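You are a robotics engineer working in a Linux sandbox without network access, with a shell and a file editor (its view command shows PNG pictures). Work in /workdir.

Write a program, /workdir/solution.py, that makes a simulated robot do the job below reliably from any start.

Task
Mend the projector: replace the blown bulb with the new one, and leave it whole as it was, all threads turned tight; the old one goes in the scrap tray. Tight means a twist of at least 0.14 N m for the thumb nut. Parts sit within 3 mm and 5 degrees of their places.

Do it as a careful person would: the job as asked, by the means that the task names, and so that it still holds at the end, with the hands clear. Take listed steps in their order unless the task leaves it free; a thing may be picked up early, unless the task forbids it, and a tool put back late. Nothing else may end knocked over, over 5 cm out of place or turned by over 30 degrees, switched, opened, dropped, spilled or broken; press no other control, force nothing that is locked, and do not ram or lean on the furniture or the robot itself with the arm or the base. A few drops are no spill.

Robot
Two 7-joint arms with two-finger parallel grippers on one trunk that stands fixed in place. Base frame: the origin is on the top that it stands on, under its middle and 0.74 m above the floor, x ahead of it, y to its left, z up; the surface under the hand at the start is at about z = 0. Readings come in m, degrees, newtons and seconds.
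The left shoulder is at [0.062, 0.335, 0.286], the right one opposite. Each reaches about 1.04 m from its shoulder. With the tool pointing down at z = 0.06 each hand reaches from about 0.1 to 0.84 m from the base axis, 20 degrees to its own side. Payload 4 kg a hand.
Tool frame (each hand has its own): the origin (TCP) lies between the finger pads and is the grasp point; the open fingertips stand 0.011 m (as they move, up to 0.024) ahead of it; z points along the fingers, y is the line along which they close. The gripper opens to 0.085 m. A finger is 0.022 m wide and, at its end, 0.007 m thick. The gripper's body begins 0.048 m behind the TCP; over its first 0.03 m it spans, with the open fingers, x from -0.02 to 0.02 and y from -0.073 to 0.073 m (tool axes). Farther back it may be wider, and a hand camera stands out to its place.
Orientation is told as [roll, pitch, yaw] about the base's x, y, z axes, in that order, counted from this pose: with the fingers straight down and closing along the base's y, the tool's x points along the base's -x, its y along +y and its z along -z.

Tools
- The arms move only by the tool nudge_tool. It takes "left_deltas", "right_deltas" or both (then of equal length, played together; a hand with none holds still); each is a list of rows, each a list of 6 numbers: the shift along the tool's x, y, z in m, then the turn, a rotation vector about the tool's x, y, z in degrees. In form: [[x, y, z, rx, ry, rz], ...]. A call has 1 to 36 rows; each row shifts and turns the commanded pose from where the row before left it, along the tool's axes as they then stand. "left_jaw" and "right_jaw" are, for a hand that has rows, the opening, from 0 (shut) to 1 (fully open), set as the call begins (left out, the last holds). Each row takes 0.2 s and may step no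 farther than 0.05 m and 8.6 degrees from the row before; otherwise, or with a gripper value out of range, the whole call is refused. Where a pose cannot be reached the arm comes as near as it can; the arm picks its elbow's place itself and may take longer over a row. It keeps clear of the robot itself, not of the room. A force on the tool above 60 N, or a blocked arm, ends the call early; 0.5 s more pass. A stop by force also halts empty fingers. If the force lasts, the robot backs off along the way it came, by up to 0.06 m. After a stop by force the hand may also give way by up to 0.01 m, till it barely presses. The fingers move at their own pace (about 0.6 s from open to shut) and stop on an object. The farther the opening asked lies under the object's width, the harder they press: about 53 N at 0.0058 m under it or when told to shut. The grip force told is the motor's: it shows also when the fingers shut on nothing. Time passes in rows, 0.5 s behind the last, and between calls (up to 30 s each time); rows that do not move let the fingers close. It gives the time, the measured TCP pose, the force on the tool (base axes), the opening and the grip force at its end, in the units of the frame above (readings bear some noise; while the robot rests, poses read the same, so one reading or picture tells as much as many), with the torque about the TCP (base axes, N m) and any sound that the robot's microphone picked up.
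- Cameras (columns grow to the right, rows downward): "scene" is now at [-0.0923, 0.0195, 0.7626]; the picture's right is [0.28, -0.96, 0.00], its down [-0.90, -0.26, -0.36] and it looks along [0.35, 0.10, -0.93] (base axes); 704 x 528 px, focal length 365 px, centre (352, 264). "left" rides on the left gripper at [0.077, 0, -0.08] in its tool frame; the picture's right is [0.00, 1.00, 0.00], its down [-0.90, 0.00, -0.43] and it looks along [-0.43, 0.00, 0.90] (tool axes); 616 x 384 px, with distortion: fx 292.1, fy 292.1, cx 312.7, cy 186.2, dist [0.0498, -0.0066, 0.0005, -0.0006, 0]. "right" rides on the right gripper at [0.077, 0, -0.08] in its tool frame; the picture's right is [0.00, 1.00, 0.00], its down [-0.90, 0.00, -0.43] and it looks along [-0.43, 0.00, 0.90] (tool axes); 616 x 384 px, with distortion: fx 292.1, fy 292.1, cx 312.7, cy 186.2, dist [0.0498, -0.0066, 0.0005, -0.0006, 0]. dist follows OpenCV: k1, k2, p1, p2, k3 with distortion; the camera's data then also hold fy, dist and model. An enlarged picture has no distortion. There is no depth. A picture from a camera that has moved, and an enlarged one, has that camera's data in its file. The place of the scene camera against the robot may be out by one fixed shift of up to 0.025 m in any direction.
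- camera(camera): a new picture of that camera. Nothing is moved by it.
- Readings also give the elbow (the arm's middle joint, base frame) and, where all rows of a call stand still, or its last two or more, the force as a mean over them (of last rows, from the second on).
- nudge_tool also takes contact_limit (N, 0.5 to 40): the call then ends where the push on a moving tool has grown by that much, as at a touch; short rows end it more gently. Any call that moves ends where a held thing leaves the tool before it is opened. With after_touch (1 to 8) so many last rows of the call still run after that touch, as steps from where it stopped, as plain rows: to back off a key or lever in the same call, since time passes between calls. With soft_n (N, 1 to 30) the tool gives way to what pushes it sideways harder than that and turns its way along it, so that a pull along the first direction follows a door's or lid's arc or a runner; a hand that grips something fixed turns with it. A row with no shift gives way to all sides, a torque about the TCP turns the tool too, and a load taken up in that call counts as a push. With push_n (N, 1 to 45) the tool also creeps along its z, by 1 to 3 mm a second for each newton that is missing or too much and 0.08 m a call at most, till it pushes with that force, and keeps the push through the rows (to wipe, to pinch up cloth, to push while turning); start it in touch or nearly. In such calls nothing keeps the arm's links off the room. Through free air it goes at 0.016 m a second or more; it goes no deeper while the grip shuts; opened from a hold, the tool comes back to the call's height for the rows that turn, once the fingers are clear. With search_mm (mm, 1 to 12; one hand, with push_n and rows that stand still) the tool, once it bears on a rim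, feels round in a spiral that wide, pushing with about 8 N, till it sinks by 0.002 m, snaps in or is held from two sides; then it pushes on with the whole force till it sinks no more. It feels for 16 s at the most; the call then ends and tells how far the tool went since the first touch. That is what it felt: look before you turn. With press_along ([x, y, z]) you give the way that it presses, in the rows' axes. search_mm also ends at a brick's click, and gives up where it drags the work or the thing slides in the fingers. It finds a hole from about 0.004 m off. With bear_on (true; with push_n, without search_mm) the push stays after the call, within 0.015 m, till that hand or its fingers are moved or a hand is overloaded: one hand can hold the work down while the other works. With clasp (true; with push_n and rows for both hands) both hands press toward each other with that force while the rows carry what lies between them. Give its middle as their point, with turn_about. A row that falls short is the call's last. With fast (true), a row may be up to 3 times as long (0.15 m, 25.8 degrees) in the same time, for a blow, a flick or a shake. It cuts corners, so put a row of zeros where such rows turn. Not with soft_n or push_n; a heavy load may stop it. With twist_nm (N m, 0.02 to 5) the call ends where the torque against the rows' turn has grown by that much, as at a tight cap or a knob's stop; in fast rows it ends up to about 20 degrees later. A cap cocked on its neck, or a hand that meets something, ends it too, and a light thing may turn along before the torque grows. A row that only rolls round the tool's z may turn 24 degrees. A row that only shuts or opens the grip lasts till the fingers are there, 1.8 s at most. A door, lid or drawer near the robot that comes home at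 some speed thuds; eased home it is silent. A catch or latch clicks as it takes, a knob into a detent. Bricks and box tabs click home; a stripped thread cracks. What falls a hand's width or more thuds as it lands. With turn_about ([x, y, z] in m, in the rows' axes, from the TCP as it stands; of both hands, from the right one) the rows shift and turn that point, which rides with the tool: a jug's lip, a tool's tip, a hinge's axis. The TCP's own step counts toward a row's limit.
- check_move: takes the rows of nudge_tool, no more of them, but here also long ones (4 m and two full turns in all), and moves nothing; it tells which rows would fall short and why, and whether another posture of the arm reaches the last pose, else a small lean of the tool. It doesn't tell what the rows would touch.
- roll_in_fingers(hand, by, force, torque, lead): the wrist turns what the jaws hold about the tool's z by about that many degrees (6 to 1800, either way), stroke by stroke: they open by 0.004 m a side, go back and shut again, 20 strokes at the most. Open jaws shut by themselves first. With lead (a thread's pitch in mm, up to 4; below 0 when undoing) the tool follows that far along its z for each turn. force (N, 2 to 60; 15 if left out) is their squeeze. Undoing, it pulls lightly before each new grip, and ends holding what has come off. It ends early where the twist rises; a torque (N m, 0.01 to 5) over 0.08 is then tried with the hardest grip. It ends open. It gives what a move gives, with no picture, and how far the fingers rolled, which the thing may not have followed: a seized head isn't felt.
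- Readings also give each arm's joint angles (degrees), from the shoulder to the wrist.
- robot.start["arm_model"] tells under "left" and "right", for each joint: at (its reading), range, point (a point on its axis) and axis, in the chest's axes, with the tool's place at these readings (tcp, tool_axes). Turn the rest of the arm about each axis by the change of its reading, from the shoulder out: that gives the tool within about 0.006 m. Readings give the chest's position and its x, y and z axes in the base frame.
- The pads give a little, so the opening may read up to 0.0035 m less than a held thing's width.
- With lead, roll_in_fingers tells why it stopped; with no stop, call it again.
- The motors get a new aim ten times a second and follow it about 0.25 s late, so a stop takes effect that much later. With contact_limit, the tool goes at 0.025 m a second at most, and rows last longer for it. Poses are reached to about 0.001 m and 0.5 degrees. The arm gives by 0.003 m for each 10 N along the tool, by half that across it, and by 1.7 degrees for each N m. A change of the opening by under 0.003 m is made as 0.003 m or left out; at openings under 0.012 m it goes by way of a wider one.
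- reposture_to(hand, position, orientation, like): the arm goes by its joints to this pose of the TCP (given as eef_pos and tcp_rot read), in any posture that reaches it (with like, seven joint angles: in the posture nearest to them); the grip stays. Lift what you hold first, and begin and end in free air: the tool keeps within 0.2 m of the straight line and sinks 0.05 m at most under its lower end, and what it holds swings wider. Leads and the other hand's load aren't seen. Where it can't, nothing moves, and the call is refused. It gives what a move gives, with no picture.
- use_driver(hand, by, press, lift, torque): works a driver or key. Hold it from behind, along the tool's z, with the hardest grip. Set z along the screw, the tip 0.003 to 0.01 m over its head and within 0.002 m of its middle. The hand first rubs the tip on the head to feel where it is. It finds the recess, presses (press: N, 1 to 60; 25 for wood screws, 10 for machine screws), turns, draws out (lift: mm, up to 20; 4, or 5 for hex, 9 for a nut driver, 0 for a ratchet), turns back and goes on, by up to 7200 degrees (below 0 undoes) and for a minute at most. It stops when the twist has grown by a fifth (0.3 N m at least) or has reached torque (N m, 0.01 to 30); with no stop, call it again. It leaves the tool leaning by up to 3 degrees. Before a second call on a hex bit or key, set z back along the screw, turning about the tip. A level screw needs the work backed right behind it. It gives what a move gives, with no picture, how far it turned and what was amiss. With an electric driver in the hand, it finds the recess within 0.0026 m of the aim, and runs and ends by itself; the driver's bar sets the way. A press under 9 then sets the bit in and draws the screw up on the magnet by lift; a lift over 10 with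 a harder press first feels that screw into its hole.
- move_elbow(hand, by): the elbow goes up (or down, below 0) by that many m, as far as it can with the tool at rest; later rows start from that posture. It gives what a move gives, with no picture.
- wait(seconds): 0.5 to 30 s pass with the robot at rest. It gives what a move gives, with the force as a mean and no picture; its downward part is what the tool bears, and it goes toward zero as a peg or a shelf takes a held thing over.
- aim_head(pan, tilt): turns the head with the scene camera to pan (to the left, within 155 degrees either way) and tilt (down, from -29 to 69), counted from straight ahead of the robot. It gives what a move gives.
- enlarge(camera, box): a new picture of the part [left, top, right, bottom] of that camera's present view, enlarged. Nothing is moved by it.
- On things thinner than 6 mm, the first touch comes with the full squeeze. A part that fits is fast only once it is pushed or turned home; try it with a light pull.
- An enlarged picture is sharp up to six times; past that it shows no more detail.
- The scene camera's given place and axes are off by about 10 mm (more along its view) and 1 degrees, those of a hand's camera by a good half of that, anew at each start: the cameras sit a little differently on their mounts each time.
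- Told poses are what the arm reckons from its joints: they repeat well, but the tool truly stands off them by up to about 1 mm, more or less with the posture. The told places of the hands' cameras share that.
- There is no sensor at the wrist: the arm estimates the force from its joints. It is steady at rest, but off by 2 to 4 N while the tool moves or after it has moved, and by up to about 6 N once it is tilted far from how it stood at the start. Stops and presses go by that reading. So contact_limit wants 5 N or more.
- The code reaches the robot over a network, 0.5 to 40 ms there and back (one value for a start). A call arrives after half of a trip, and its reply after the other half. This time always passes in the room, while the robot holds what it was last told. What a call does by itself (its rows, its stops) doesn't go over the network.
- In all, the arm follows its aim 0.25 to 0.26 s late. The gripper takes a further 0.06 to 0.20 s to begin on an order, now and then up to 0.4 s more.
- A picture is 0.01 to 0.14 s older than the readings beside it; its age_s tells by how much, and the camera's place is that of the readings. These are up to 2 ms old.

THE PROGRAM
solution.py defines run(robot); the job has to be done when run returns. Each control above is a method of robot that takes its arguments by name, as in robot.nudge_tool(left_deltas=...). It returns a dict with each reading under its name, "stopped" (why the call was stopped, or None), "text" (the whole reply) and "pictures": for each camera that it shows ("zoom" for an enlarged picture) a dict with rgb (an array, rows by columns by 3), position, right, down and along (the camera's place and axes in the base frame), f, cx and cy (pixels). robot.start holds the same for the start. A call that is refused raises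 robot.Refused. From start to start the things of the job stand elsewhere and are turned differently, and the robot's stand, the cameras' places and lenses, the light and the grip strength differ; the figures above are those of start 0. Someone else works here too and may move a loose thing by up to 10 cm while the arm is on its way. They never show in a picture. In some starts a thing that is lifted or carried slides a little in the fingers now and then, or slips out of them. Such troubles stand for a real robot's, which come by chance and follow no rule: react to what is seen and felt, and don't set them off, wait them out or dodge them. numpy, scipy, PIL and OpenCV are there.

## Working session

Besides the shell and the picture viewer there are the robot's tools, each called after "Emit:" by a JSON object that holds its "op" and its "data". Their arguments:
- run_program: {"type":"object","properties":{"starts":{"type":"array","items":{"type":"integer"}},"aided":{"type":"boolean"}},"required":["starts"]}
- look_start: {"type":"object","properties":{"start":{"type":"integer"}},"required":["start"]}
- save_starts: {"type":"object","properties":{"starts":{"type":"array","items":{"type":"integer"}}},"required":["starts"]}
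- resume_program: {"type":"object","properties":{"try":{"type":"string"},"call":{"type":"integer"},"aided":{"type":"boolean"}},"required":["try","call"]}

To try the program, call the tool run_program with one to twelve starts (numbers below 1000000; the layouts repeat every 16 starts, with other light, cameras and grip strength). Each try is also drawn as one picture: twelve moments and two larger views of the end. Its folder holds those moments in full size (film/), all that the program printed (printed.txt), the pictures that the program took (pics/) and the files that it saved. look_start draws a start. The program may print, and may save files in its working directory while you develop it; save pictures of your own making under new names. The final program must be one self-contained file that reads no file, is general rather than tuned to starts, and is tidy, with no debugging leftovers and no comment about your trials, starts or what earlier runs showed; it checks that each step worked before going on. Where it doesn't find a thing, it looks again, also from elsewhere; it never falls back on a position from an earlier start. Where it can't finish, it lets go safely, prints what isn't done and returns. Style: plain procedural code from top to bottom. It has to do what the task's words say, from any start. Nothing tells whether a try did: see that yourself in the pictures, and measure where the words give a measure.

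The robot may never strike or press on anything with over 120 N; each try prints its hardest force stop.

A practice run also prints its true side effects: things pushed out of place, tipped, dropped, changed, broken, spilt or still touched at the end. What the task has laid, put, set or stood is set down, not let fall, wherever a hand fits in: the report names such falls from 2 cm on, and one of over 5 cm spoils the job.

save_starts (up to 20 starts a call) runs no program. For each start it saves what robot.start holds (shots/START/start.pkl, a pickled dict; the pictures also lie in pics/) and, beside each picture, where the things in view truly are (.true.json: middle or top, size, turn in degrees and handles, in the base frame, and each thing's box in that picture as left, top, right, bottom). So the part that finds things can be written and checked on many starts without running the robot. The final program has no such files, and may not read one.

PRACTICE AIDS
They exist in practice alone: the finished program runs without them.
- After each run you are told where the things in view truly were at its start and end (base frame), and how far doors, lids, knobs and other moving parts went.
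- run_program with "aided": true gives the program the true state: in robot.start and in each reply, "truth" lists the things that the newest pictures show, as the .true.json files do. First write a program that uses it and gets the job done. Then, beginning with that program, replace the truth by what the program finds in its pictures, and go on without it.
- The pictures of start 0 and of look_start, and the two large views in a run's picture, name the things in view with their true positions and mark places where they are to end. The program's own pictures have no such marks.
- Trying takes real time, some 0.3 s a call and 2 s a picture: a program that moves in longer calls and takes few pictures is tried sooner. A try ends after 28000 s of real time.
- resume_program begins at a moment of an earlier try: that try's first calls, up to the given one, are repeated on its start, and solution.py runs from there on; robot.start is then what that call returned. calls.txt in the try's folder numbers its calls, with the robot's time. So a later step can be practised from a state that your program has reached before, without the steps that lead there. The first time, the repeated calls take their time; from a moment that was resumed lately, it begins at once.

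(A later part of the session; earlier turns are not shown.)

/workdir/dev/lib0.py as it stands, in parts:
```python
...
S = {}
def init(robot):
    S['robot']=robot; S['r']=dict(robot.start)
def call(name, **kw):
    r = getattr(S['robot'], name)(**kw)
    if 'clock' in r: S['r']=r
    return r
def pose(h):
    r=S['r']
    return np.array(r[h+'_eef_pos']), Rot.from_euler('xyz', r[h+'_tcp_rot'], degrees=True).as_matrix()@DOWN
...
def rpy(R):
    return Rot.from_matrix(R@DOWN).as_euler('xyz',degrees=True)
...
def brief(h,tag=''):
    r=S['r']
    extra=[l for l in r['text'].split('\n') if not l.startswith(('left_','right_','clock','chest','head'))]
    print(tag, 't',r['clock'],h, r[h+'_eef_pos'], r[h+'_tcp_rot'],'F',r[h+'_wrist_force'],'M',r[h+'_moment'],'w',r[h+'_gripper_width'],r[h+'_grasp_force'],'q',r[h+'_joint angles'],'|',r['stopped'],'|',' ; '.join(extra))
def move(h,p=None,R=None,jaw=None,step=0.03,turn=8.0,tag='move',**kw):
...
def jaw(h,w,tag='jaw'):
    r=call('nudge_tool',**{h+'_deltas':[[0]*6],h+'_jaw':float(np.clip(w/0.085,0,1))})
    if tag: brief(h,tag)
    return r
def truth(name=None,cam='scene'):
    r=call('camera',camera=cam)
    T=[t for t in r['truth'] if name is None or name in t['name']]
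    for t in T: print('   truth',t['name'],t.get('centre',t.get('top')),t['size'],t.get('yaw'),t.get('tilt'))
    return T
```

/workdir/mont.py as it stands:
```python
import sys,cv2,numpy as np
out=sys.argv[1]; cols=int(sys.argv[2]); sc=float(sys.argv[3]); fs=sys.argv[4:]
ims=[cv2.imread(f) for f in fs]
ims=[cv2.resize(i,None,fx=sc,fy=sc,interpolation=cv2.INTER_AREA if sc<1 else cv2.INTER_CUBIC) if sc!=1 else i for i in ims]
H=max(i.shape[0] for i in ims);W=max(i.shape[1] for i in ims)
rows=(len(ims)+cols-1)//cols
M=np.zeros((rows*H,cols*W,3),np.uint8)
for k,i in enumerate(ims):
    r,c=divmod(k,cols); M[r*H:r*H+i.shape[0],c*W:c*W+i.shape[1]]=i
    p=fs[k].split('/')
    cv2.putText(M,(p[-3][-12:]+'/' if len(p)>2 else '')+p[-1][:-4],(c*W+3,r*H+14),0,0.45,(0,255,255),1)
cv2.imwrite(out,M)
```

Emit:
{"op": "run_program", "data": {"starts": [0], "aided": true}}

```text
start 0: the program ran to its end; ended at 15 s after 21 calls; force stops 0; side effects: none; picture: runs/003_start0/film.png
truly, at the start (base frame, m): lamp hood middle [0.15, -0.035, 0.113], turned -90.0 degrees; new bulb middle [0.045, -0.24, 0.013], turned 155.0 degrees; thumb nut middle [0.13, 0.01, 0.155], turned -90.0 degrees; thumb nut middle [0.17, -0.08, 0.155], turned -90.0 degrees; proj scrap top [0.249, 0.281, 0.004], turned -81.0 degrees; leaflet middle [0.405, -0.067, 0.133], turned -97.0 degrees; slide projector middle [0.15, 0.014, 0.08], turned -90.0 degrees; scrap tray middle [0.249, 0.281, 0.014], turned -81.0 degrees; bulb holder middle [0.14, -0.245, 0.009], turned -90.0 degrees
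truly, at the end (base frame, m): lamp hood middle [0.15, -0.035, 0.113], turned -90.0 degrees; new bulb middle [0.045, -0.24, 0.013], turned 155.0 degrees; thumb nut middle [0.13, 0.01, 0.155], turned -90.0 degrees; thumb nut middle [0.17, -0.08, 0.155], turned -90.0 degrees; proj scrap top [0.249, 0.281, 0.004], turned -81.0 degrees; slide projector middle [0.15, 0.014, 0.08], turned -90.0 degrees; leaflet middle [0.405, -0.067, 0.133], turned -97.0 degrees; scrap tray middle [0.249, 0.281, 0.014], turned -81.0 degrees; bulb holder middle [0.14, -0.245, 0.009], turned -90.0 degrees
6, 7 at its end (1 is at the shoulder); short by 0.01 m and 7.0 degrees) ; left joints allow a turn about the tool's z of: [0.0, -360.0]
move t 9.1 left [0.286, 0.0805, 0.3433] [1.0, 0.6, -113.8] F [0.6, 0.5, -1.1] M [-0.1, 0.17, -0.08] w 0.0853 0.0 q [3.7, 58.9, -125.5, 95.3, 52.2, 117.3, 175.5] | None | left hand out of reach, approached as far as the arm can: row 1 (row 1: joint 6, 7 at its end (1 is at the shoulder); short by 0.007 m and 7.0 degrees) ; left joints allow a turn about the tool's z of: [0.0, -360.0]
move t 10.3 left [0.2803, 0.0749, 0.3383] [0.9, 0.5, -115.8] F [0.8, 0.8, 0.2] M [-0.09, 0.13, -0.15] w 0.0389 0.1 q [5.4, 59.9, -125.9, 96.1, 52.7, 117.4, 175.4] | None | left hand out of reach, approached as far as the arm can: row 1 (row 1: joint 6, 7 at its end (1 is at the shoulder); short by 0.016 m and 5.0 degrees) ; left joints allow a turn about the tool's z of: [0.0, -360.0]
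move t 11.0 left [0.2767, 0.0719, 0.3349] [0.9, 0.5, -116.9] F [0.7, -0.5, -0.8] M [0.17, 0.17, -0.04] w 0.0389 0.1 q [6.1, 60.1, -125.6, 96.5, 52.9, 117.0, 175.6] | None | left hand out of reach, approached as far as the arm can: row 1 (row 1: joint 6, 7 at its end (1 is at the shoulder); short by 0.019 m and 6.0 degrees) ; left joints allow a turn about the tool's z of: [0.0, -360.0]
move t 11.9 left [0.2681, 0.0632, 0.3238] [1.1, 0.3, -120.4] F [0.5, -0.1, -0.2] M [0.14, 0.16, -0.11] w 0.0389 0.1 q [9.0, 62.3, -126.5, 98.3, 54.2, 117.4, 175.2] | None | left hand out of reach, approached as far as the arm can: row 2 (row 2: joint 6, 7 at its end (1 is at the shoulder); short by 0.013 m and 4.0 degrees) ; left joints allow a turn about the tool's z of: [0.0, -360.0]
move t 12.6 left [0.2628, 0.0571, 0.3171] [1.1, 0.3, -122.6] F [0.4, 0.0, -0.7] M [0.11, 0.01, -0.08] w 0.0389 0.1 q [10.7, 63.4, -126.6, 99.1, 55.0, 117.5, 175.3] | None | left hand out of reach, approached as far as the arm can: row 1 (row 1: joint 6, 7 at its end (1 is at the shoulder); short by 0.018 m and 5.0 degrees) ; left joints allow a turn about the tool's z of: [0.0, -360.0]
roll t 15.0 left [0.2628, 0.0571, 0.3171] [1.1, 0.3, -122.6] F [0.3, -0.1, -0.8] M [0.12, 0.02, -0.08] w 0.0 42.8 q [10.7, 63.4, -126.6, 99.1, 54.9, 117.4, 175.3] | the jaws are shut, and hold nothing | fingers rolled: 0.0 ; strokes: 0 ; stopped: the jaws are shut, and hold nothing
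   truth thumb nut [0.13, 0.01, 0.155] [0.022, 0.022, 0.015] -90.0 0
   truth thumb nut [0.17, -0.08, 0.155] [0.022, 0.022, 0.015] -90.0 0
```

```bash
cd /workdir/runs/003_start0; cut -c1-260 printed.txt | head -6; ls pics | grep png | tr '\n' ' '; python3 /workdir/mont.py /workdir/pics/a.png 2 1 pics/00[1-4]*.png
```

```text
move t 2.2 right [0.3305, -0.3606, 0.45] [0.3, -0.1, -0.1] F [1.2, 1.6, 1.2] M [-0.26, 0.11, 0.08] w 0.0853 0.1 q [53.3, -10.5, 47.9, 86.3, 7.6, 100.6, 175.5] | None | right joints allow a turn about the tool's z of: [360.0, 0.0]
move t 5.6 left [0.2998, 0.1, 0.3603] [-0.1, 0.0, -90.1] F [1.2, -0.1, -0.9] M [0.03, 0.14, -0.11] w 0.0853 0.1 q [-12.6, 42.7, -111.0, 92.4, 40.2, 102.2, 175.4] | None | left joints allow a turn about the tool's z of: [10.0, -360.0]
move t 6.9 left [0.2895, 0.0824, 0.3444] [-0.1, -0.3, -112.9] F [-0.3, 0.3, -0.2] M [-0.05, -0.03, 0.0] w 0.0853 0.0 q [3.0, 59.5, -125.9, 94.5, 52.0, 117.4, 175.6] | None | left hand out of reach, approached as far as the arm can: row 4 (row 4: joint 6, 7 at 
move t 7.6 left [0.2874, 0.0817, 0.3432] [0.6, 0.3, -113.3] F [0.5, 0.0, -0.8] M [-0.05, 0.03, -0.05] w 0.0853 0.2 q [3.3, 59.1, -125.7, 95.1, 52.1, 117.3, 175.4] | None | left hand out of reach, approached as far as the arm can: row 1 (row 1: joint 6, 7 at it
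move t 8.4 left [0.2876, 0.0818, 0.3432] [0.6, 0.3, -113.3] F [0.5, 0.0, -0.8] M [-0.05, 0.02, -0.05] w 0.0853 0.0 q [3.3, 59.2, -125.7, 95.1, 52.1, 117.3, 175.5] | None | left hand out of reach, approached as far as the arm can: row 1 (row 1: joint 6, 7 at it
move t 9.1 left [0.286, 0.0805, 0.3433] [1.0, 0.6, -113.8] F [0.6, 0.5, -1.1] M [-0.1, 0.17, -0.08] w 0.0853 0.0 q [3.7, 58.9, -125.5, 95.3, 52.2, 117.3, 175.5] | None | left hand out of reach, approached as far as the arm can: row 1 (row 1: joint 6, 7 at its 
000_left.png 000_right.png 000_scene.png 005_left.png 006_scene.png 008_left.png 010_left.png 013_left.png 014_scene.png 018_left.png 019_zoom.png 021_left.png 022_zoom.png [ WARN:0@0.008] global loadsave.cpp:275 findDecoder imread_('pics/00[1-4]*.png'): can't open/read file: check file path/integrity
Traceback (most recent call last):
  File "/workdir/mont.py", line 5, in <module>
    H=max(i.shape[0] for i in ims);W=max(i.shape[1] for i in ims)
  File "/workdir/mont.py", line 5, in <genexpr>
    H=max(i.shape[0] for i in ims);W=max(i.shape[1] for i in ims)
          ^^^^^^^
AttributeError: 'NoneType' object has no attribute 'shape'
```

View /workdir/runs/003_start0/film.png

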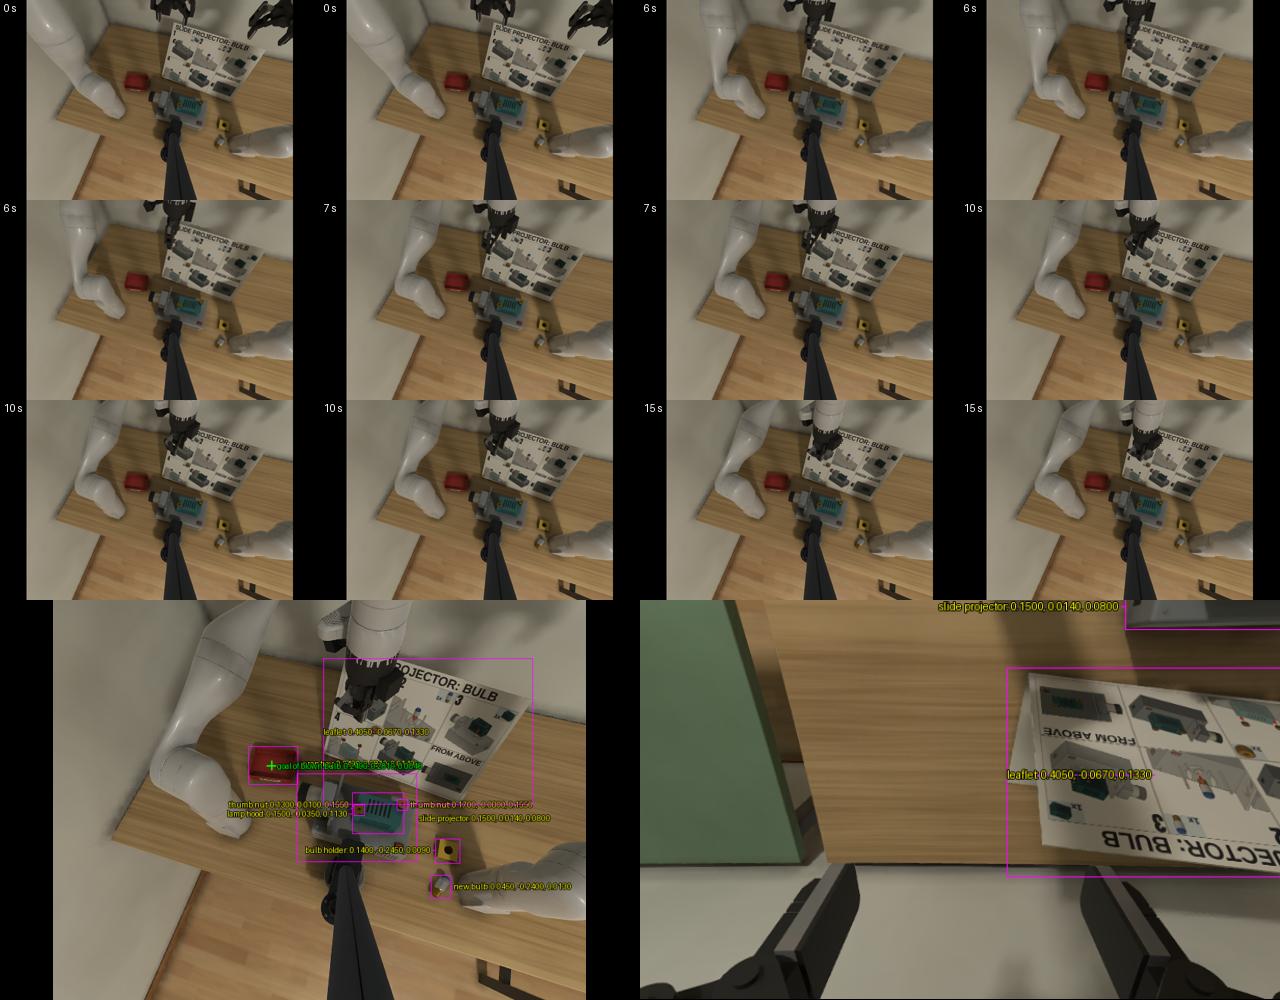

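```bash
cd /workdir/dev; cat > kin0.py <<'EOF'
def fk_model(m,q,chest):
    R=np.eye(3); t=np.zeros(3); pts=[]; axs=[]
    for i in range(7):
        a=np.array(m['axis'][i]); a=a/np.linalg.norm(a); p=np.array(m['point'][i])
        pts.append(R@p+t+chest); axs.append(R@a)
        Q=Rot.from_rotvec(a*np.radians(q[i]-m['at'][i])).as_matrix()
        t=t+R@(p-Q@p); R=R@Q
    return R@np.array(m['tcp'])+t+chest, R@np.array(m['tool_axes']).T, np.array(pts), np.array(axs)
L1,L2,L3=0.421,0.3145,0.3095
def tool(head,lean=0.0,roll=0.0):
    return Rot.from_euler('z',head,degrees=True).as_matrix()@Rot.from_euler('x',roll,degrees=True).as_matrix()@Rot.from_euler('y',lean,degrees=True).as_matrix()@np.diag([1.,-1,-1])
def ik(h,p,R):
    s=np.array([0.06,0.33 if h=='left' else -0.33,0.286]); sg=-1 if h=='left' else 1
    w=np.array(p)-L3*R[:,2]; v=w-s; d=np.linalg.norm(v)
    if d>L1+L2: return None
    az=np.arctan2(v[1],v[0]); q4=np.pi-np.arccos((L1**2+L2**2-d*d)/(2*L1*L2))
    q2=np.arctan2(np.hypot(v[0],v[1]),v[2])-np.arccos((L1**2+d*d-L2**2)/(2*L1*d))
    F=Rot.from_euler('ZY',[az,q2+q4]).as_matrix()
    a,b,c=Rot.from_matrix(F.T@R@np.diag([-1.,-1,1])).as_euler('ZYZ')
    return np.degrees([sg*az,q2,0,q4,-sg*a,b,-sg*c])
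def repo(h,p,R,tag='repo'):
    q=ik(h,p,R)
    r=call('reposture_to',hand=h,position=[float(v) for v in p],orientation=[float(v) for v in rpy(R)],like=[float(v) for v in q])
    print('   like',np.round(q,1))
    if tag: brief(h,tag)
    return r
EOF
python3 - <<'EOF'
exec(open('lib0.py').read()); exec(open('kin0.py').read())
np.set_printoptions(precision=4,suppress=True)
s=pickle.load(open('../shots/0/start.pkl','rb'))
for h in ('left','right'):
    m=s['arm_model'][h]; ch=np.array(s['chest position'])
    p,R,pts,axs=fk_model(m,np.zeros(7),ch); print(h,p,R,pts,axs,sep='\n')
    for (P,RR) in [([0.2,0,0.2],tool(20)),([0.3,0.1,0.1],tool(-50,30,20))]:
        q=ik(h,P,RR); p,R,_,_=fk_model(m,q,ch); print(q,p,np.degrees(Rot.from_matrix(R.T@RR).magnitude()))
print(tool(0,30))
EOF
```

```text
left
[0.0597 0.3287 1.3305]
[[-1.      0.0003 -0.0002]
 [-0.0003 -1.      0.    ]
 [-0.0002  0.      1.    ]]
[[0.0599 0.3301 0.1576]
 [0.06   0.3354 0.2859]
 [0.0599 0.3418 0.4963]
 [0.0598 0.3355 0.7066]
 [0.0597 0.3291 0.9151]
 [0.0597 0.329  1.021 ]
 [0.0597 0.3288 1.1885]]
[[ 0.      0.     -1.    ]
 [-0.0001  1.      0.    ]
 [ 0.     -0.      1.    ]
 [-0.0001  1.     -0.    ]
 [-0.0001 -0.      1.    ]
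 [-0.0002  1.     -0.0001]
 [-0.0002  0.      1.    ]]
[ 67.0113  14.2709   0.     111.6503   0.      54.0788 -87.0113] [ 0.1987 -0.0003  0.1998] 0.0121811279470747
[ 56.5444  43.0388   0.      97.221   14.3398  73.3444 -20.2418] [0.2987 0.0996 0.0999] 0.010898842223990929
right
[ 0.0598 -0.3286  1.3306]
[[-1.     -0.0002 -0.0001]
 [ 0.0002 -1.     -0.    ]
 [-0.0001 -0.      1.    ]]
[[ 0.0599 -0.3299  0.1576]
 [ 0.0599 -0.3353  0.2859]
 [ 0.0599 -0.3417  0.4963]
 [ 0.0598 -0.3353  0.7067]
 [ 0.0598 -0.3289  0.9152]
 [ 0.0598 -0.3287  1.0211]
 [ 0.0598 -0.3286  1.1886]]
[[ 0.      0.      1.    ]
 [ 0.0001  1.      0.    ]
 [ 0.0001 -0.0001 -1.    ]
 [ 0.      1.      0.    ]
 [ 0.      0.0001 -1.    ]
 [ 0.0002  1.      0.0001]
 [ 0.0001  0.     -1.    ]]
[ 67.0113  14.2709   0.     111.6503  -0.      54.0788 -47.0113] [0.1986 0.0005 0.1998] 0.007432777900679464
[ 43.1649  33.7847   0.     120.7887 -83.2238  29.0964 -11.1402] [0.2993 0.101  0.1   ] 0.009628446479328628
[[ 0.866  0.    -0.5  ]
 [ 0.    -1.     0.   ]
 [-0.5    0.    -0.866]]
```

```bash
cd /workdir/dev; cat > e2.py <<'EOF'
def run(robot):
    init(robot)
    repo('right',[0.36,-0.30,0.45],tool(0,0))
    repo('left',[0.36,0.10,0.42],tool(0,0))
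    repo('left',[0.33,0.12,0.42],tool(30,50))
    call('camera',camera='left')
    repo('left',[0.33,0.02,0.42],tool(80,60))
    call('camera',camera='left')
    repo('left',[0.30,0.05,0.38],tool(0,0))
    repo('right',[0.33,-0.25,0.42],tool(-70,60))
    call('camera',camera='right')
    repo('right',[0.36,-0.33,0.50],tool(0,-10))
    call('camera',camera='right')
    repo('left',[0.17,-0.08,0.27],tool(-20))
    call('camera',camera='left'); call('camera',camera='scene')
    move('left',[0.17,-0.08,0.21],tool(-20),jaw=0.45)
    move('left',[0.17,-0.08,0.174],tool(-20),step=0.015)
    move('left',[0.17,-0.08,0.174],tool(-20))
    call('camera',camera='left'); call('enlarge',camera='left',box=[230,190,400,300])
    for i in range(4):
        r=call('roll_in_fingers',hand='left',by=-720,lead=-1.0,force=25); brief('left','roll')
        truth('nut','left')
        call('enlarge',camera='left',box=[230,190,400,300])
        if r['left_gripper_width']<0.024: break
EOF
cat lib0.py kin0.py e2.py > ../solution.py
```

```text
(no output)
```

Emit:
{"op": "run_program", "data": {"starts": [0], "aided": true}}

```text
start 0: the program ran to its end; ended at 261 s after 31 calls; force stops 0; side effects: proj nut is still touched; picture: runs/004_start0/film.png
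truly, at the start (base frame, m): lamp hood middle [0.15, -0.035, 0.113], turned -90.0 degrees; new bulb middle [0.045, -0.24, 0.013], turned 155.0 degrees; thumb nut middle [0.13, 0.01, 0.155], turned -90.0 degrees; thumb nut middle [0.17, -0.08, 0.155], turned -90.0 degrees; proj scrap top [0.249, 0.281, 0.004], turned -81.0 degrees; leaflet middle [0.405, -0.067, 0.133], turned -97.0 degrees; slide projector middle [0.15, 0.014, 0.08], turned -90.0 degrees; scrap tray middle [0.249, 0.281, 0.014], turned -81.0 degrees; bulb holder middle [0.14, -0.245, 0.009], turned -90.0 degrees
truly, at the end (base frame, m): lamp hood middle [0.15, -0.035, 0.113], turned -90.0 degrees; new bulb middle [0.045, -0.24, 0.013], turned 155.0 degrees; thumb nut middle [0.13, 0.01, 0.155], turned -90.0 degrees; thumb nut middle [0.17, -0.08, 0.167], turned 44.0 degrees; proj scrap top [0.249, 0.281, 0.004], turned -81.0 degrees; slide projector middle [0.15, 0.014, 0.08], turned -90.0 degrees; bulb holder middle [0.14, -0.245, 0.009], turned -90.0 degrees; leaflet middle [0.405, -0.067, 0.133], turned -97.0 degrees; scrap tray middle [0.249, 0.281, 0.014], turned -81.0 degrees
0.7] M [0.0, -0.03, 0.01] w 0.0853 0.1 q [-1.9, -6.8, -1.5, 78.0, -0.1, 98.9, 0.4] | None | 
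   like [ 75.   17.8   0.   92.1  -0.   70.1 -55. ]
repo t 34.7 left [0.17, -0.0799, 0.2702] [-0.1, -0.3, 160.0] F [1.4, 0.2, -0.5] M [0.03, 0.21, -0.1] w 0.0853 0.1 q [73.7, 18.0, -1.4, 91.8, 0.3, 70.4, -55.1] | None | 
move t 35.9 left [0.1705, -0.0802, 0.209] [0.0, 0.4, 160.0] F [0.1, -0.4, 0.0] M [0.1, 0.03, -0.04] w 0.0389 0.0 q [73.8, 21.3, -1.7, 99.2, 1.1, 59.3, -55.9] | None | left joints allow a turn about the tool's z of: [290.0, -160.0]
move t 37.0 left [0.1695, -0.08, 0.1743] [0.2, 0.0, 160.0] F [0.5, -0.1, 0.0] M [0.01, 0.16, -0.08] w 0.0389 0.1 q [73.3, 24.0, -1.9, 102.4, 0.8, 53.4, -55.6] | None | left joints allow a turn about the tool's z of: [290.0, -160.0]
move t 37.7 left [0.1704, -0.08, 0.1746] [-0.1, -0.3, 160.0] F [1.1, -0.9, -0.9] M [0.1, 0.09, -0.03] w 0.0389 0.0 q [73.2, 24.3, -1.9, 102.0, 0.8, 54.1, -55.4] | None | left joints allow a turn about the tool's z of: [290.0, -160.0]
roll t 109.1 left [0.1704, -0.0804, 0.1765] [-0.4, -0.3, 159.6] F [0.9, -1.2, -0.9] M [0.22, 0.11, 0.02] w 0.0319 0.1 q [74.2, 24.2, -0.8, 101.5, 0.4, 54.7, -54.7] | None | fingers rolled: -720.0 ; strokes: 6
   truth thumb nut [0.13, 0.01, 0.155] [0.022, 0.022, 0.015] -90.0 0
   truth thumb nut [0.17, -0.08, 0.157] [0.022, 0.022, 0.015] -95.0 0
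roll t 180.8 left [0.171, -0.0809, 0.1794] [-0.7, -0.5, 159.4] F [0.6, -0.5, -1.3] M [0.2, 0.1, -0.01] w 0.0323 0.0 q [74.2, 24.3, -0.8, 100.7, 0.4, 55.8, -54.5] | None | fingers rolled: -720.0 ; strokes: 6
   truth thumb nut [0.13, 0.01, 0.155] [0.022, 0.022, 0.015] -90.0 0
   truth thumb nut [0.17, -0.08, 0.159] [0.022, 0.022, 0.015] -96.0 0
roll t 252.1 left [0.1704, -0.0805, 0.1812] [-1.0, -0.8, 159.3] F [0.1, -0.4, -1.3] M [0.15, 0.01, -0.06] w 0.0323 0.1 q [73.9, 24.3, -1.1, 100.3, 0.5, 56.6, -54.5] | None | fingers rolled: -720.0 ; strokes: 6
   truth thumb nut [0.13, 0.01, 0.155] [0.022, 0.022, 0.015] -90.0 0
   truth thumb nut [0.17, -0.08, 0.161] [0.022, 0.022, 0.015] -96.0 0
roll t 261.1 left [0.1707, -0.0807, 0.1868] [0.2, 1.2, -61.0] F [0.7, -0.5, -1.4] M [0.08, 0.07, -0.1] w 0.0212 52.7 q [104.3, 27.7, 42.8, 100.9, -21.0, 61.0, -172.9] | it has come off its thread and is still held | fingers rolled: -140.0 ; strokes: 2 ; stopped: it has come off its thread and is still held
   truth thumb nut [0.13, 0.01, 0.155] [0.022, 0.022, 0.015] -90.0 0
   truth thumb nut [0.17, -0.08, 0.167] [0.022, 0.022, 0.015] 44.0 2
```

```bash
cd /workdir/runs/004_start0; cut -c1-260 printed.txt | head -14; ls pics | grep png | tr '\n' ' '; python3 /workdir/mont.py /workdir/pics/a.png 2 1 $(ls pics/*.png | grep -v 000_ | grep -v scene | head -8)
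```

```text
   like [ 5.7 -1.2  0.  81.5 -0.  99.6 -5.7]
repo t 8.7 right [0.3604, -0.3003, 0.45] [-0.3, 0.2, -179.8] F [-0.1, 1.2, 0.6] M [-0.18, 0.0, 0.03] w 0.0853 0.1 q [12.6, -1.4, 7.2, 81.7, -0.1, 99.6, -5.2] | None | 
   like [ 37.5   8.8   0.   76.1   0.   95.  -37.5]
repo t 18.3 left [0.36, 0.0999, 0.4203] [0.2, 0.0, 179.7] F [-0.9, 0.0, -0.6] M [0.07, -0.08, -0.02] w 0.0853 0.1 q [36.2, 8.8, -1.1, 76.0, 0.0, 95.0, -37.0] | None | 
   like [ 10.9  24.4   0.   74.9 -34.6 117.9 -47. ]
repo t 20.7 left [0.3295, 0.12, 0.4201] [-0.5, -50.2, -149.6] F [-0.4, 1.2, -3.9] M [-0.19, 0.36, 0.0] w 0.0853 0.1 q [9.3, 24.6, -2.2, 74.7, -34.1, 117.8, -47.9] | None | 
   like [  8.3   4.6   0.  110.  -61.7  79.4 -67.6]
repo t 23.4 left [0.3304, 0.0198, 0.4202] [0.3, -59.9, -100.3] F [-1.5, 0.7, -2.6] M [-0.3, -0.21, 0.15] w 0.0853 0.0 q [9.6, 4.5, 1.6, 109.9, -61.6, 79.6, -67.5] | None | 
   like [ 49.4   7.5   0.   85.1  -0.   87.5 -49.4]
repo t 27.2 left [0.2999, 0.0499, 0.3795] [-0.1, 0.1, 179.8] F [-0.3, 0.4, -0.7] M [-0.08, 0.06, -0.07] w 0.0853 0.1 q [45.3, 7.7, -4.7, 84.9, 0.8, 87.5, -49.9] | None | 
   like [-25.4  15.    0.   97.  -41.2 112.6 -44.8]
repo t 29.9 right [0.3296, -0.2503, 0.4203] [-0.2, -60.0, 110.1] F [2.3, 1.3, -1.0] M [-0.01, 0.45, 0.36] w 0.0853 0.0 q [-24.8, 14.9, 1.2, 97.1, -41.2, 113.0, -44.3] | None | 
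   like [ 0.  -7.   0.  78.3 -0.  98.7 -0. ]
repo t 32.9 right [0.3605, -0.3295, 0.5004] [0.2, 9.9, -179.9] F [-0.5, 0.6, -0.7] M [0.0, -0.03, 0.01] w 0.0853 0.1 q [-1.9, -6.8, -1.5, 78.0, -0.1, 98.9, 0.4] | None | 
000_left.png 000_right.png 000_scene.png 006_left.png 009_left.png 013_right.png 015_right.png 017_left.png 018_scene.png 022_left.png 023_zoom.png 026_left.png 027_zoom.png 030_left.png 031_zoom.png 034_left.png 035_zoom.png 037_left.png 038_zoom.png 
```

View /workdir/pics/a.png

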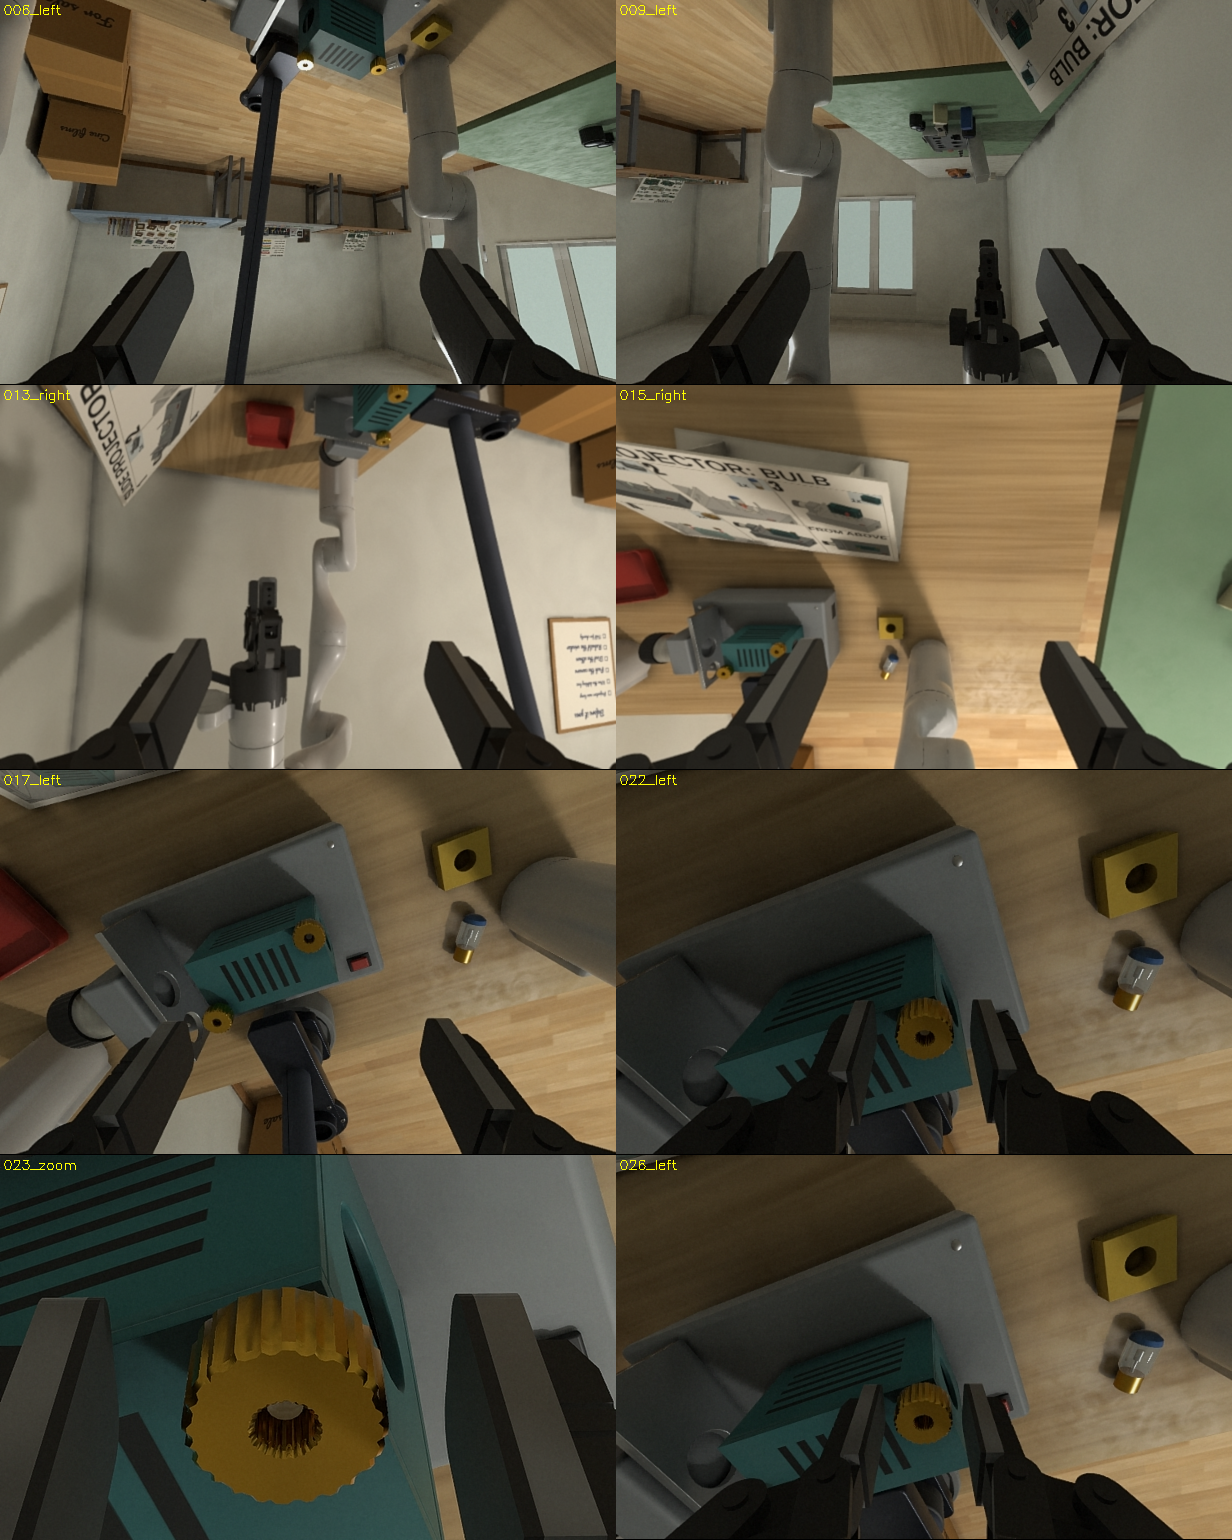

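```bash
cd /workdir/dev; tail -4 ../runs/004_start0/calls.txt; cat > e3.py <<'EOF'
def run(robot):
    init(robot)
    t0=time.time()
    S['r']=call('wait',seconds=0.5); brief('left')
    p,R=pose('left')
    move('left',p+[0,0,0.03],step=0.01)
    call('enlarge',camera='left',box=[230,190,400,300])
    move('left',p+[0,0,0.05],tool(0))
    call('camera',camera='left')
    move('left',[0.275,0.10,0.24],tool(0))
    move('left',[0.275,0.14,0.24],tool(-80))
    move('left',[0.275,0.14,0.04],tool(-80))
    call('enlarge',camera='left',box=[230,190,400,300])
    move('left',[0.275,0.14,0.015],step=0.003,contact_limit=6)
    truth('nut','left')
    jaw('left',0.035)
    truth('nut','left')
    call('enlarge',camera='left',box=[230,190,400,300])
    move('left',[0.275,0.14,0.24],tool(-80))
    move('left',[0.13,0.01,0.24],tool(-90))
    move('left',[0.13,0.01,0.174],tool(-90),step=0.015)
    print('real',time.time()-t0)
    for i in range(3):
        r=call('roll_in_fingers',hand='left',by=-1800,lead=-1.0,force=25); brief('left','roll')
        print('real',time.time()-t0)
        truth('nut','left')
        if r['left_gripper_width']<0.024: break
    p,R=pose('left')
    move('left',p+[0,0,0.05],step=0.01)
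    move('left',[0.275,0.09,0.24],tool(-80))
    move('left',[0.275,0.09,0.04],tool(-80))
    move('left',[0.275,0.09,0.015],step=0.003,contact_limit=6)
    jaw('left',0.035)
    move('left',[0.275,0.09,0.24],tool(-80))
    move('left',[0.15,-0.035,0.24],tool(-90),jaw=1)
    call('camera',camera='left')
    move('left',[0.15,-0.035,0.145],tool(-90),step=0.015)
    jaw('left',0.051)
    call('camera',camera='left')
    move('left',[0.15,-0.035,0.165],tool(-90),step=0.003)
    truth(None,'left')
    move('left',[0.15,-0.035,0.26],tool(-90),step=0.01)
    truth('hood','left')
    call('camera',camera='scene')
EOF
cat lib0.py kin0.py e3.py > ../solution.py
```

```text
28 252.1 s enlarge
29 261.1 s roll_in_fingers
30 261.2 s camera
31 261.2 s enlarge
```

Emit:
{"op": "resume_program", "data": {"try": "004_start0", "call": 31, "aided": true}}

```text
start 0: the program ran to its end; ended at 518 s after 39 calls; force stops 0; side effects: none; picture: runs/005_start0/film.png
truly, at the start (base frame, m): lamp hood middle [0.15, -0.035, 0.113], turned -90.0 degrees; new bulb middle [0.045, -0.24, 0.013], turned 155.0 degrees; thumb nut middle [0.13, 0.01, 0.155], turned -90.0 degrees; thumb nut middle [0.17, -0.08, 0.155], turned -90.0 degrees; proj scrap top [0.249, 0.281, 0.004], turned -81.0 degrees; leaflet middle [0.405, -0.067, 0.133], turned -97.0 degrees; slide projector middle [0.15, 0.014, 0.08], turned -90.0 degrees; scrap tray middle [0.249, 0.281, 0.014], turned -81.0 degrees; bulb holder middle [0.14, -0.245, 0.009], turned -90.0 degrees
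truly, at the end (base frame, m): lamp hood middle [0.15, -0.035, 0.113], turned -90.0 degrees; new bulb middle [0.045, -0.24, 0.013], turned 155.0 degrees; thumb nut middle [0.2, 0.053, 0.086], turned -13.0 degrees; thumb nut middle [0.274, 0.14, 0.008], turned -155.0 degrees; proj scrap top [0.249, 0.281, 0.004], turned -81.0 degrees; slide projector middle [0.15, 0.014, 0.08], turned -90.0 degrees; leaflet middle [0.405, -0.067, 0.133], turned -97.0 degrees; scrap tray middle [0.249, 0.281, 0.014], turned -81.0 degrees; bulb holder middle [0.14, -0.245, 0.009], turned -90.0 degrees
he tool's z of: [360.0, 0.0]
move t 514.6 left [0.2005, 0.0487, 0.1668] [0.3, -0.5, -10.5] F [-0.4, -0.3, -1.2] M [0.12, -0.1, -0.02] w 0.0853 0.0 q [124.3, 42.8, 96.2, 123.9, -45.9, 69.1, -175.5] | None | left hand out of reach, approached as far as the arm can: row 1 (row 1: the arm would meet the robot's body; short by 0.009 m and 8.0 degrees) ; left joints allow a turn about the tool's z of: [360.0, 0.0]
move t 515.3 left [0.2005, 0.0487, 0.1668] [0.3, -0.5, -10.5] F [-0.4, -0.4, -1.3] M [0.12, -0.11, -0.03] w 0.0853 0.1 q [124.3, 42.8, 96.2, 123.9, -45.9, 69.1, -175.5] | None | left hand out of reach, approached as far as the arm can: row 1 (row 1: the arm would meet the robot's body; short by 0.008 m and 8.0 degrees) ; left joints allow a turn about the tool's z of: [360.0, 0.0]
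jaw t 516.5 left [0.2005, 0.0487, 0.1668] [0.3, -0.5, -10.5] F [-0.4, -0.4, -1.3] M [0.14, -0.1, -0.01] w 0.0512 0.0 q [124.3, 42.8, 96.2, 123.9, -45.9, 69.1, -175.5] | None | left joints allow a turn about the tool's z of: [360.0, 0.0]
move t 517.2 left [0.2005, 0.0487, 0.1668] [0.3, -0.5, -10.5] F [-0.4, -0.4, -1.2] M [0.15, -0.1, -0.02] w 0.0512 0.0 q [124.3, 42.8, 96.2, 123.9, -45.9, 69.1, -175.5] | None | left hand out of reach, approached as far as the arm can: row 1 (row 1: the arm would meet the robot's body; short by 0.003 m and 3.0 degrees) ; left joints allow a turn about the tool's z of: [360.0, 0.0]
   truth lamp hood [0.15, -0.035, 0.113] [0.104, 0.054, 0.07] -90.0 0
   truth new bulb [0.045, -0.24, 0.013] [0.025, 0.025, 0.06] 155.0 90
   truth thumb nut [0.2, 0.053, 0.086] [0.022, 0.022, 0.015] -13.0 0
   truth thumb nut [0.274, 0.14, 0.008] [0.022, 0.022, 0.015] -155.0 0
   truth proj scrap [0.249, 0.281, 0.004] [0.124, 0.094] -81.0 None
   truth slide projector [0.15, 0.014, 0.08] [0.288, 0.15, 0.159] -90.0 0
   truth leaflet [0.405, -0.067, 0.133] [0.42, 0.193, 0.265] -97.0 0
   truth scrap tray [0.249, 0.281, 0.014] [0.13, 0.1, 0.028] -81.0 0
   truth bulb holder [0.14, -0.245, 0.009] [0.05, 0.05, 0.018] -90.0 0
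move t 517.9 left [0.2005, 0.0487, 0.1668] [0.3, -0.5, -10.5] F [-0.4, -0.4, -1.3] M [0.13, -0.11, -0.02] w 0.0512 0.0 q [124.3, 42.8, 96.2, 123.9, -45.9, 69.1, -175.5] | None | left hand out of reach, approached as far as the arm can: row 1 (row 1: the arm would meet the robot's body; short by 0.01 m and 7.0 degrees) ; left joints allow a turn about the tool's z of: [360.0, 0.0]
   truth lamp hood [0.15, -0.035, 0.113] [0.104, 0.054, 0.07] -90.0 0
```

```bash
cd /workdir/runs/005_start0; cut -c1-330 printed.txt | grep -v "truth [a-su-z]" | sed 's/left joints allow a turn about the tool.s z of//' | head -32
```

```text
 t 262.2 left [0.1705, -0.0808, 0.1867] [0.2, 1.2, -61.0] F [0.7, -0.5, -1.4] M [0.08, 0.07, -0.1] w 0.0212 52.5 q [104.3, 27.7, 42.8, 101.0, -21.0, 61.0, -172.9] | None | 
move t 263.3 left [0.1708, -0.0805, 0.217] [0.2, 1.2, -61.0] F [-0.5, -0.5, -1.5] M [0.05, -0.02, -0.07] w 0.0212 52.9 q [109.6, 27.3, 51.2, 98.2, -22.6, 66.9, -171.0] | None | : [360.0, -20.0]
move t 266.8 left [0.17, -0.0814, 0.236] [-0.1, 0.2, -179.9] F [0.6, 0.0, -1.8] M [0.07, -0.03, -0.06] w 0.0212 52.8 q [91.6, 20.4, 22.8, 96.4, -8.3, 65.0, -66.6] | None | : [310.0, -140.0]
move t 268.8 left [0.2745, 0.101, 0.2397] [0.1, -0.1, -179.8] F [0.0, -0.8, -1.6] M [0.02, -0.09, -0.03] w 0.0212 52.7 q [73.1, 5.4, 29.3, 115.0, -3.2, 60.4, -42.5] | None | : [220.0, -210.0]
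move t 271.5 left [0.2754, 0.1395, 0.24] [-0.1, 0.0, 99.8] F [-0.6, -0.5, -1.3] M [0.1, -0.11, 0.0] w 0.0212 52.6 q [64.2, 1.5, 23.7, 118.5, -0.6, 60.1, 40.0] | None | : [130.0, -210.0]
move t 273.6 left [0.2737, 0.1406, 0.0397] [0.3, -0.1, 100.0] F [0.0, -0.2, -0.6] M [-0.04, 0.04, -0.07] w 0.0212 52.5 q [51.5, 29.5, 13.7, 136.2, -24.6, 16.8, 64.2] | None | : [210.0, -290.0]
move t 275.4 left [0.2743, 0.1396, 0.0274] [0.4, -0.1, 99.9] F [-0.6, 0.8, 1.0] M [-0.1, -0.11, -0.06] w 0.0212 52.9 q [49.5, 31.8, 11.1, 136.3, -25.7, 14.1, 65.1] | stopped in row 7 (left hand): the force on the tool changed by as much as was asked; the commanded pose now lies on the row's line, as far along as the tool got | l
   truth thumb nut [0.13, 0.01, 0.155] [0.022, 0.022, 0.015] -90.0 0
   truth thumb nut [0.274, 0.14, 0.008] [0.022, 0.022, 0.015] -155.0 1
jaw t 276.3 left [0.2743, 0.1396, 0.0273] [0.4, -0.1, 99.9] F [-0.4, 0.7, 0.6] M [-0.11, -0.11, -0.05] w 0.0353 0.0 q [49.5, 31.8, 11.1, 136.3, -25.7, 14.1, 65.1] | None | : [210.0, -290.0]
   truth thumb nut [0.13, 0.01, 0.155] [0.022, 0.022, 0.015] -90.0 0
   truth thumb nut [0.274, 0.14, 0.008] [0.022, 0.022, 0.015] -155.0 0
move t 278.5 left [0.275, 0.1403, 0.2406] [-0.2, 0.2, 99.9] F [-0.7, 0.0, -1.3] M [0.03, -0.05, 0.04] w 0.0353 0.0 q [65.7, 1.1, 25.1, 118.8, -0.5, 59.9, 39.8] | None | : [130.0, -210.0]
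move t 281.1 left [0.1311, 0.0087, 0.239] [-0.1, -0.2, 90.2] F [-0.3, -0.4, 0.4] M [0.09, -0.07, 0.02] w 0.0353 0.1 q [88.0, 7.5, 11.9, 112.0, -1.6, 60.9, 14.4] | None | : [160.0, -190.0]
move t 282.7 left [0.1297, 0.0109, 0.174] [-0.1, -0.3, 90.2] F [-0.5, -1.3, 0.1] M [0.24, -0.11, -0.05] w 0.0353 0.0 q [86.5, 13.1, 10.6, 119.5, -3.0, 48.0, 15.7] | None | : [170.0, -240.0]
real 26.925368070602417
roll t 356.3 left [0.1303, 0.0094, 0.1756] [-0.1, -0.4, -50.0] F [-0.9, -0.5, -0.6] M [0.11, -0.03, 0.05] w 0.0323 0.1 q [131.0, 22.7, 70.4, 120.9, -26.9, 53.8, -175.5] | None | fingers rolled: -761.0 ; strokes: 6
real 119.02625036239624
   truth thumb nut [0.13, 0.01, 0.158] [0.022, 0.022, 0.015] -49.0 0
   truth thumb nut [0.274, 0.14, 0.008] [0.022, 0.022, 0.015] -155.0 0
roll t 430.1 left [0.1302, 0.0095, 0.1774] [0.0, -0.8, -40.1] F [0.6, -0.7, -0.4] M [0.05, 0.06, 0.04] w 0.0323 0.0 q [136.8, 29.9, 82.8, 121.1, -34.8, 59.1, -175.7] | None | fingers rolled: -730.0 ; strokes: 5
real 192.25373911857605
   truth thumb nut [0.13, 0.01, 0.16] [0.022, 0.022, 0.015] -40.0 0
   truth thumb nut [0.274, 0.14, 0.008] [0.022, 0.022, 0.015] -155.0 0
roll t 501.2 left [0.1298, 0.01, 0.1839] [0.4, -0.5, -40.6] F [0.4, -0.1, -1.3] M [0.02, 0.08, -0.14] w 0.0221 52.9 q [138.3, 33.3, 88.0, 120.2, -37.2, 63.5, -171.7] | it has come off its thread and is still held | fingers rolled: -720.0 ; strokes: 5 ; stopped: it has come off its thread and is still held
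real 260.132141828537
   truth thumb nut [0.13, 0.01, 0.167] [0.022, 0.022, 0.015] -40.0 1
   truth thumb nut [0.274, 0.14, 0.008] [0.022, 0.022, 0.015] -155.0 0
move t 502.7 left [0.1297, 0.01, 0.2344] [0.5, -0.5, -40.6] F [0.7, -0.2, -1.3] M [-0.15, 0.18, -0.16] w 0.0221 52.7 q [142.7, 37.6, 101.7, 114.5, -37.4, 76.9, -168.0] | None | : [360.0, -20.0]
move t 504.0 left [0.1526, 0.0221, 0.235] [0.2, -0.5, -18.6] F [-0.5, -0.2, -0.3] M [0.0, -0.02, 0.04] w 0.0221 52.8 q [135.7, 47.0, 110.1, 115.2, -43.2, 85.9, -175.4] | None | left hand out of reach, approached as far as the arm can: row 4 (row 4: the arm would meet the robot's body; short by 0.009 m and 8.0 degrees) ; left joi
move t 504.7 left [0.1526, 0.0221, 0.235] [0.2, -0.5, -18.6] F [-0.5, -0.3, -0.3] M [0.02, -0.02, 0.02] w 0.0221 52.6 q [135.7, 46.9, 110.1, 115.2, -43.2, 85.8, -175.4] | None | left hand out of reach, approached as far as the arm can: row 1 (row 1: the arm would meet the robot's body; short by 0.016 m and 8.0 degrees) ; left jo
move t 511.6 left [0.1953, 0.0453, 0.1623] [0.3, -0.4, -18.6] F [-0.2, 0.5, 0.6] M [-0.05, 0.03, 0.0] w 0.0221 53.0 q [124.9, 42.1, 94.5, 124.3, -46.0, 67.6, -169.0] | stopped in row 32 (left hand): the force on the tool changed by as much as was asked; the commanded pose now lies on the row's line, as far along as the tool got 
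```

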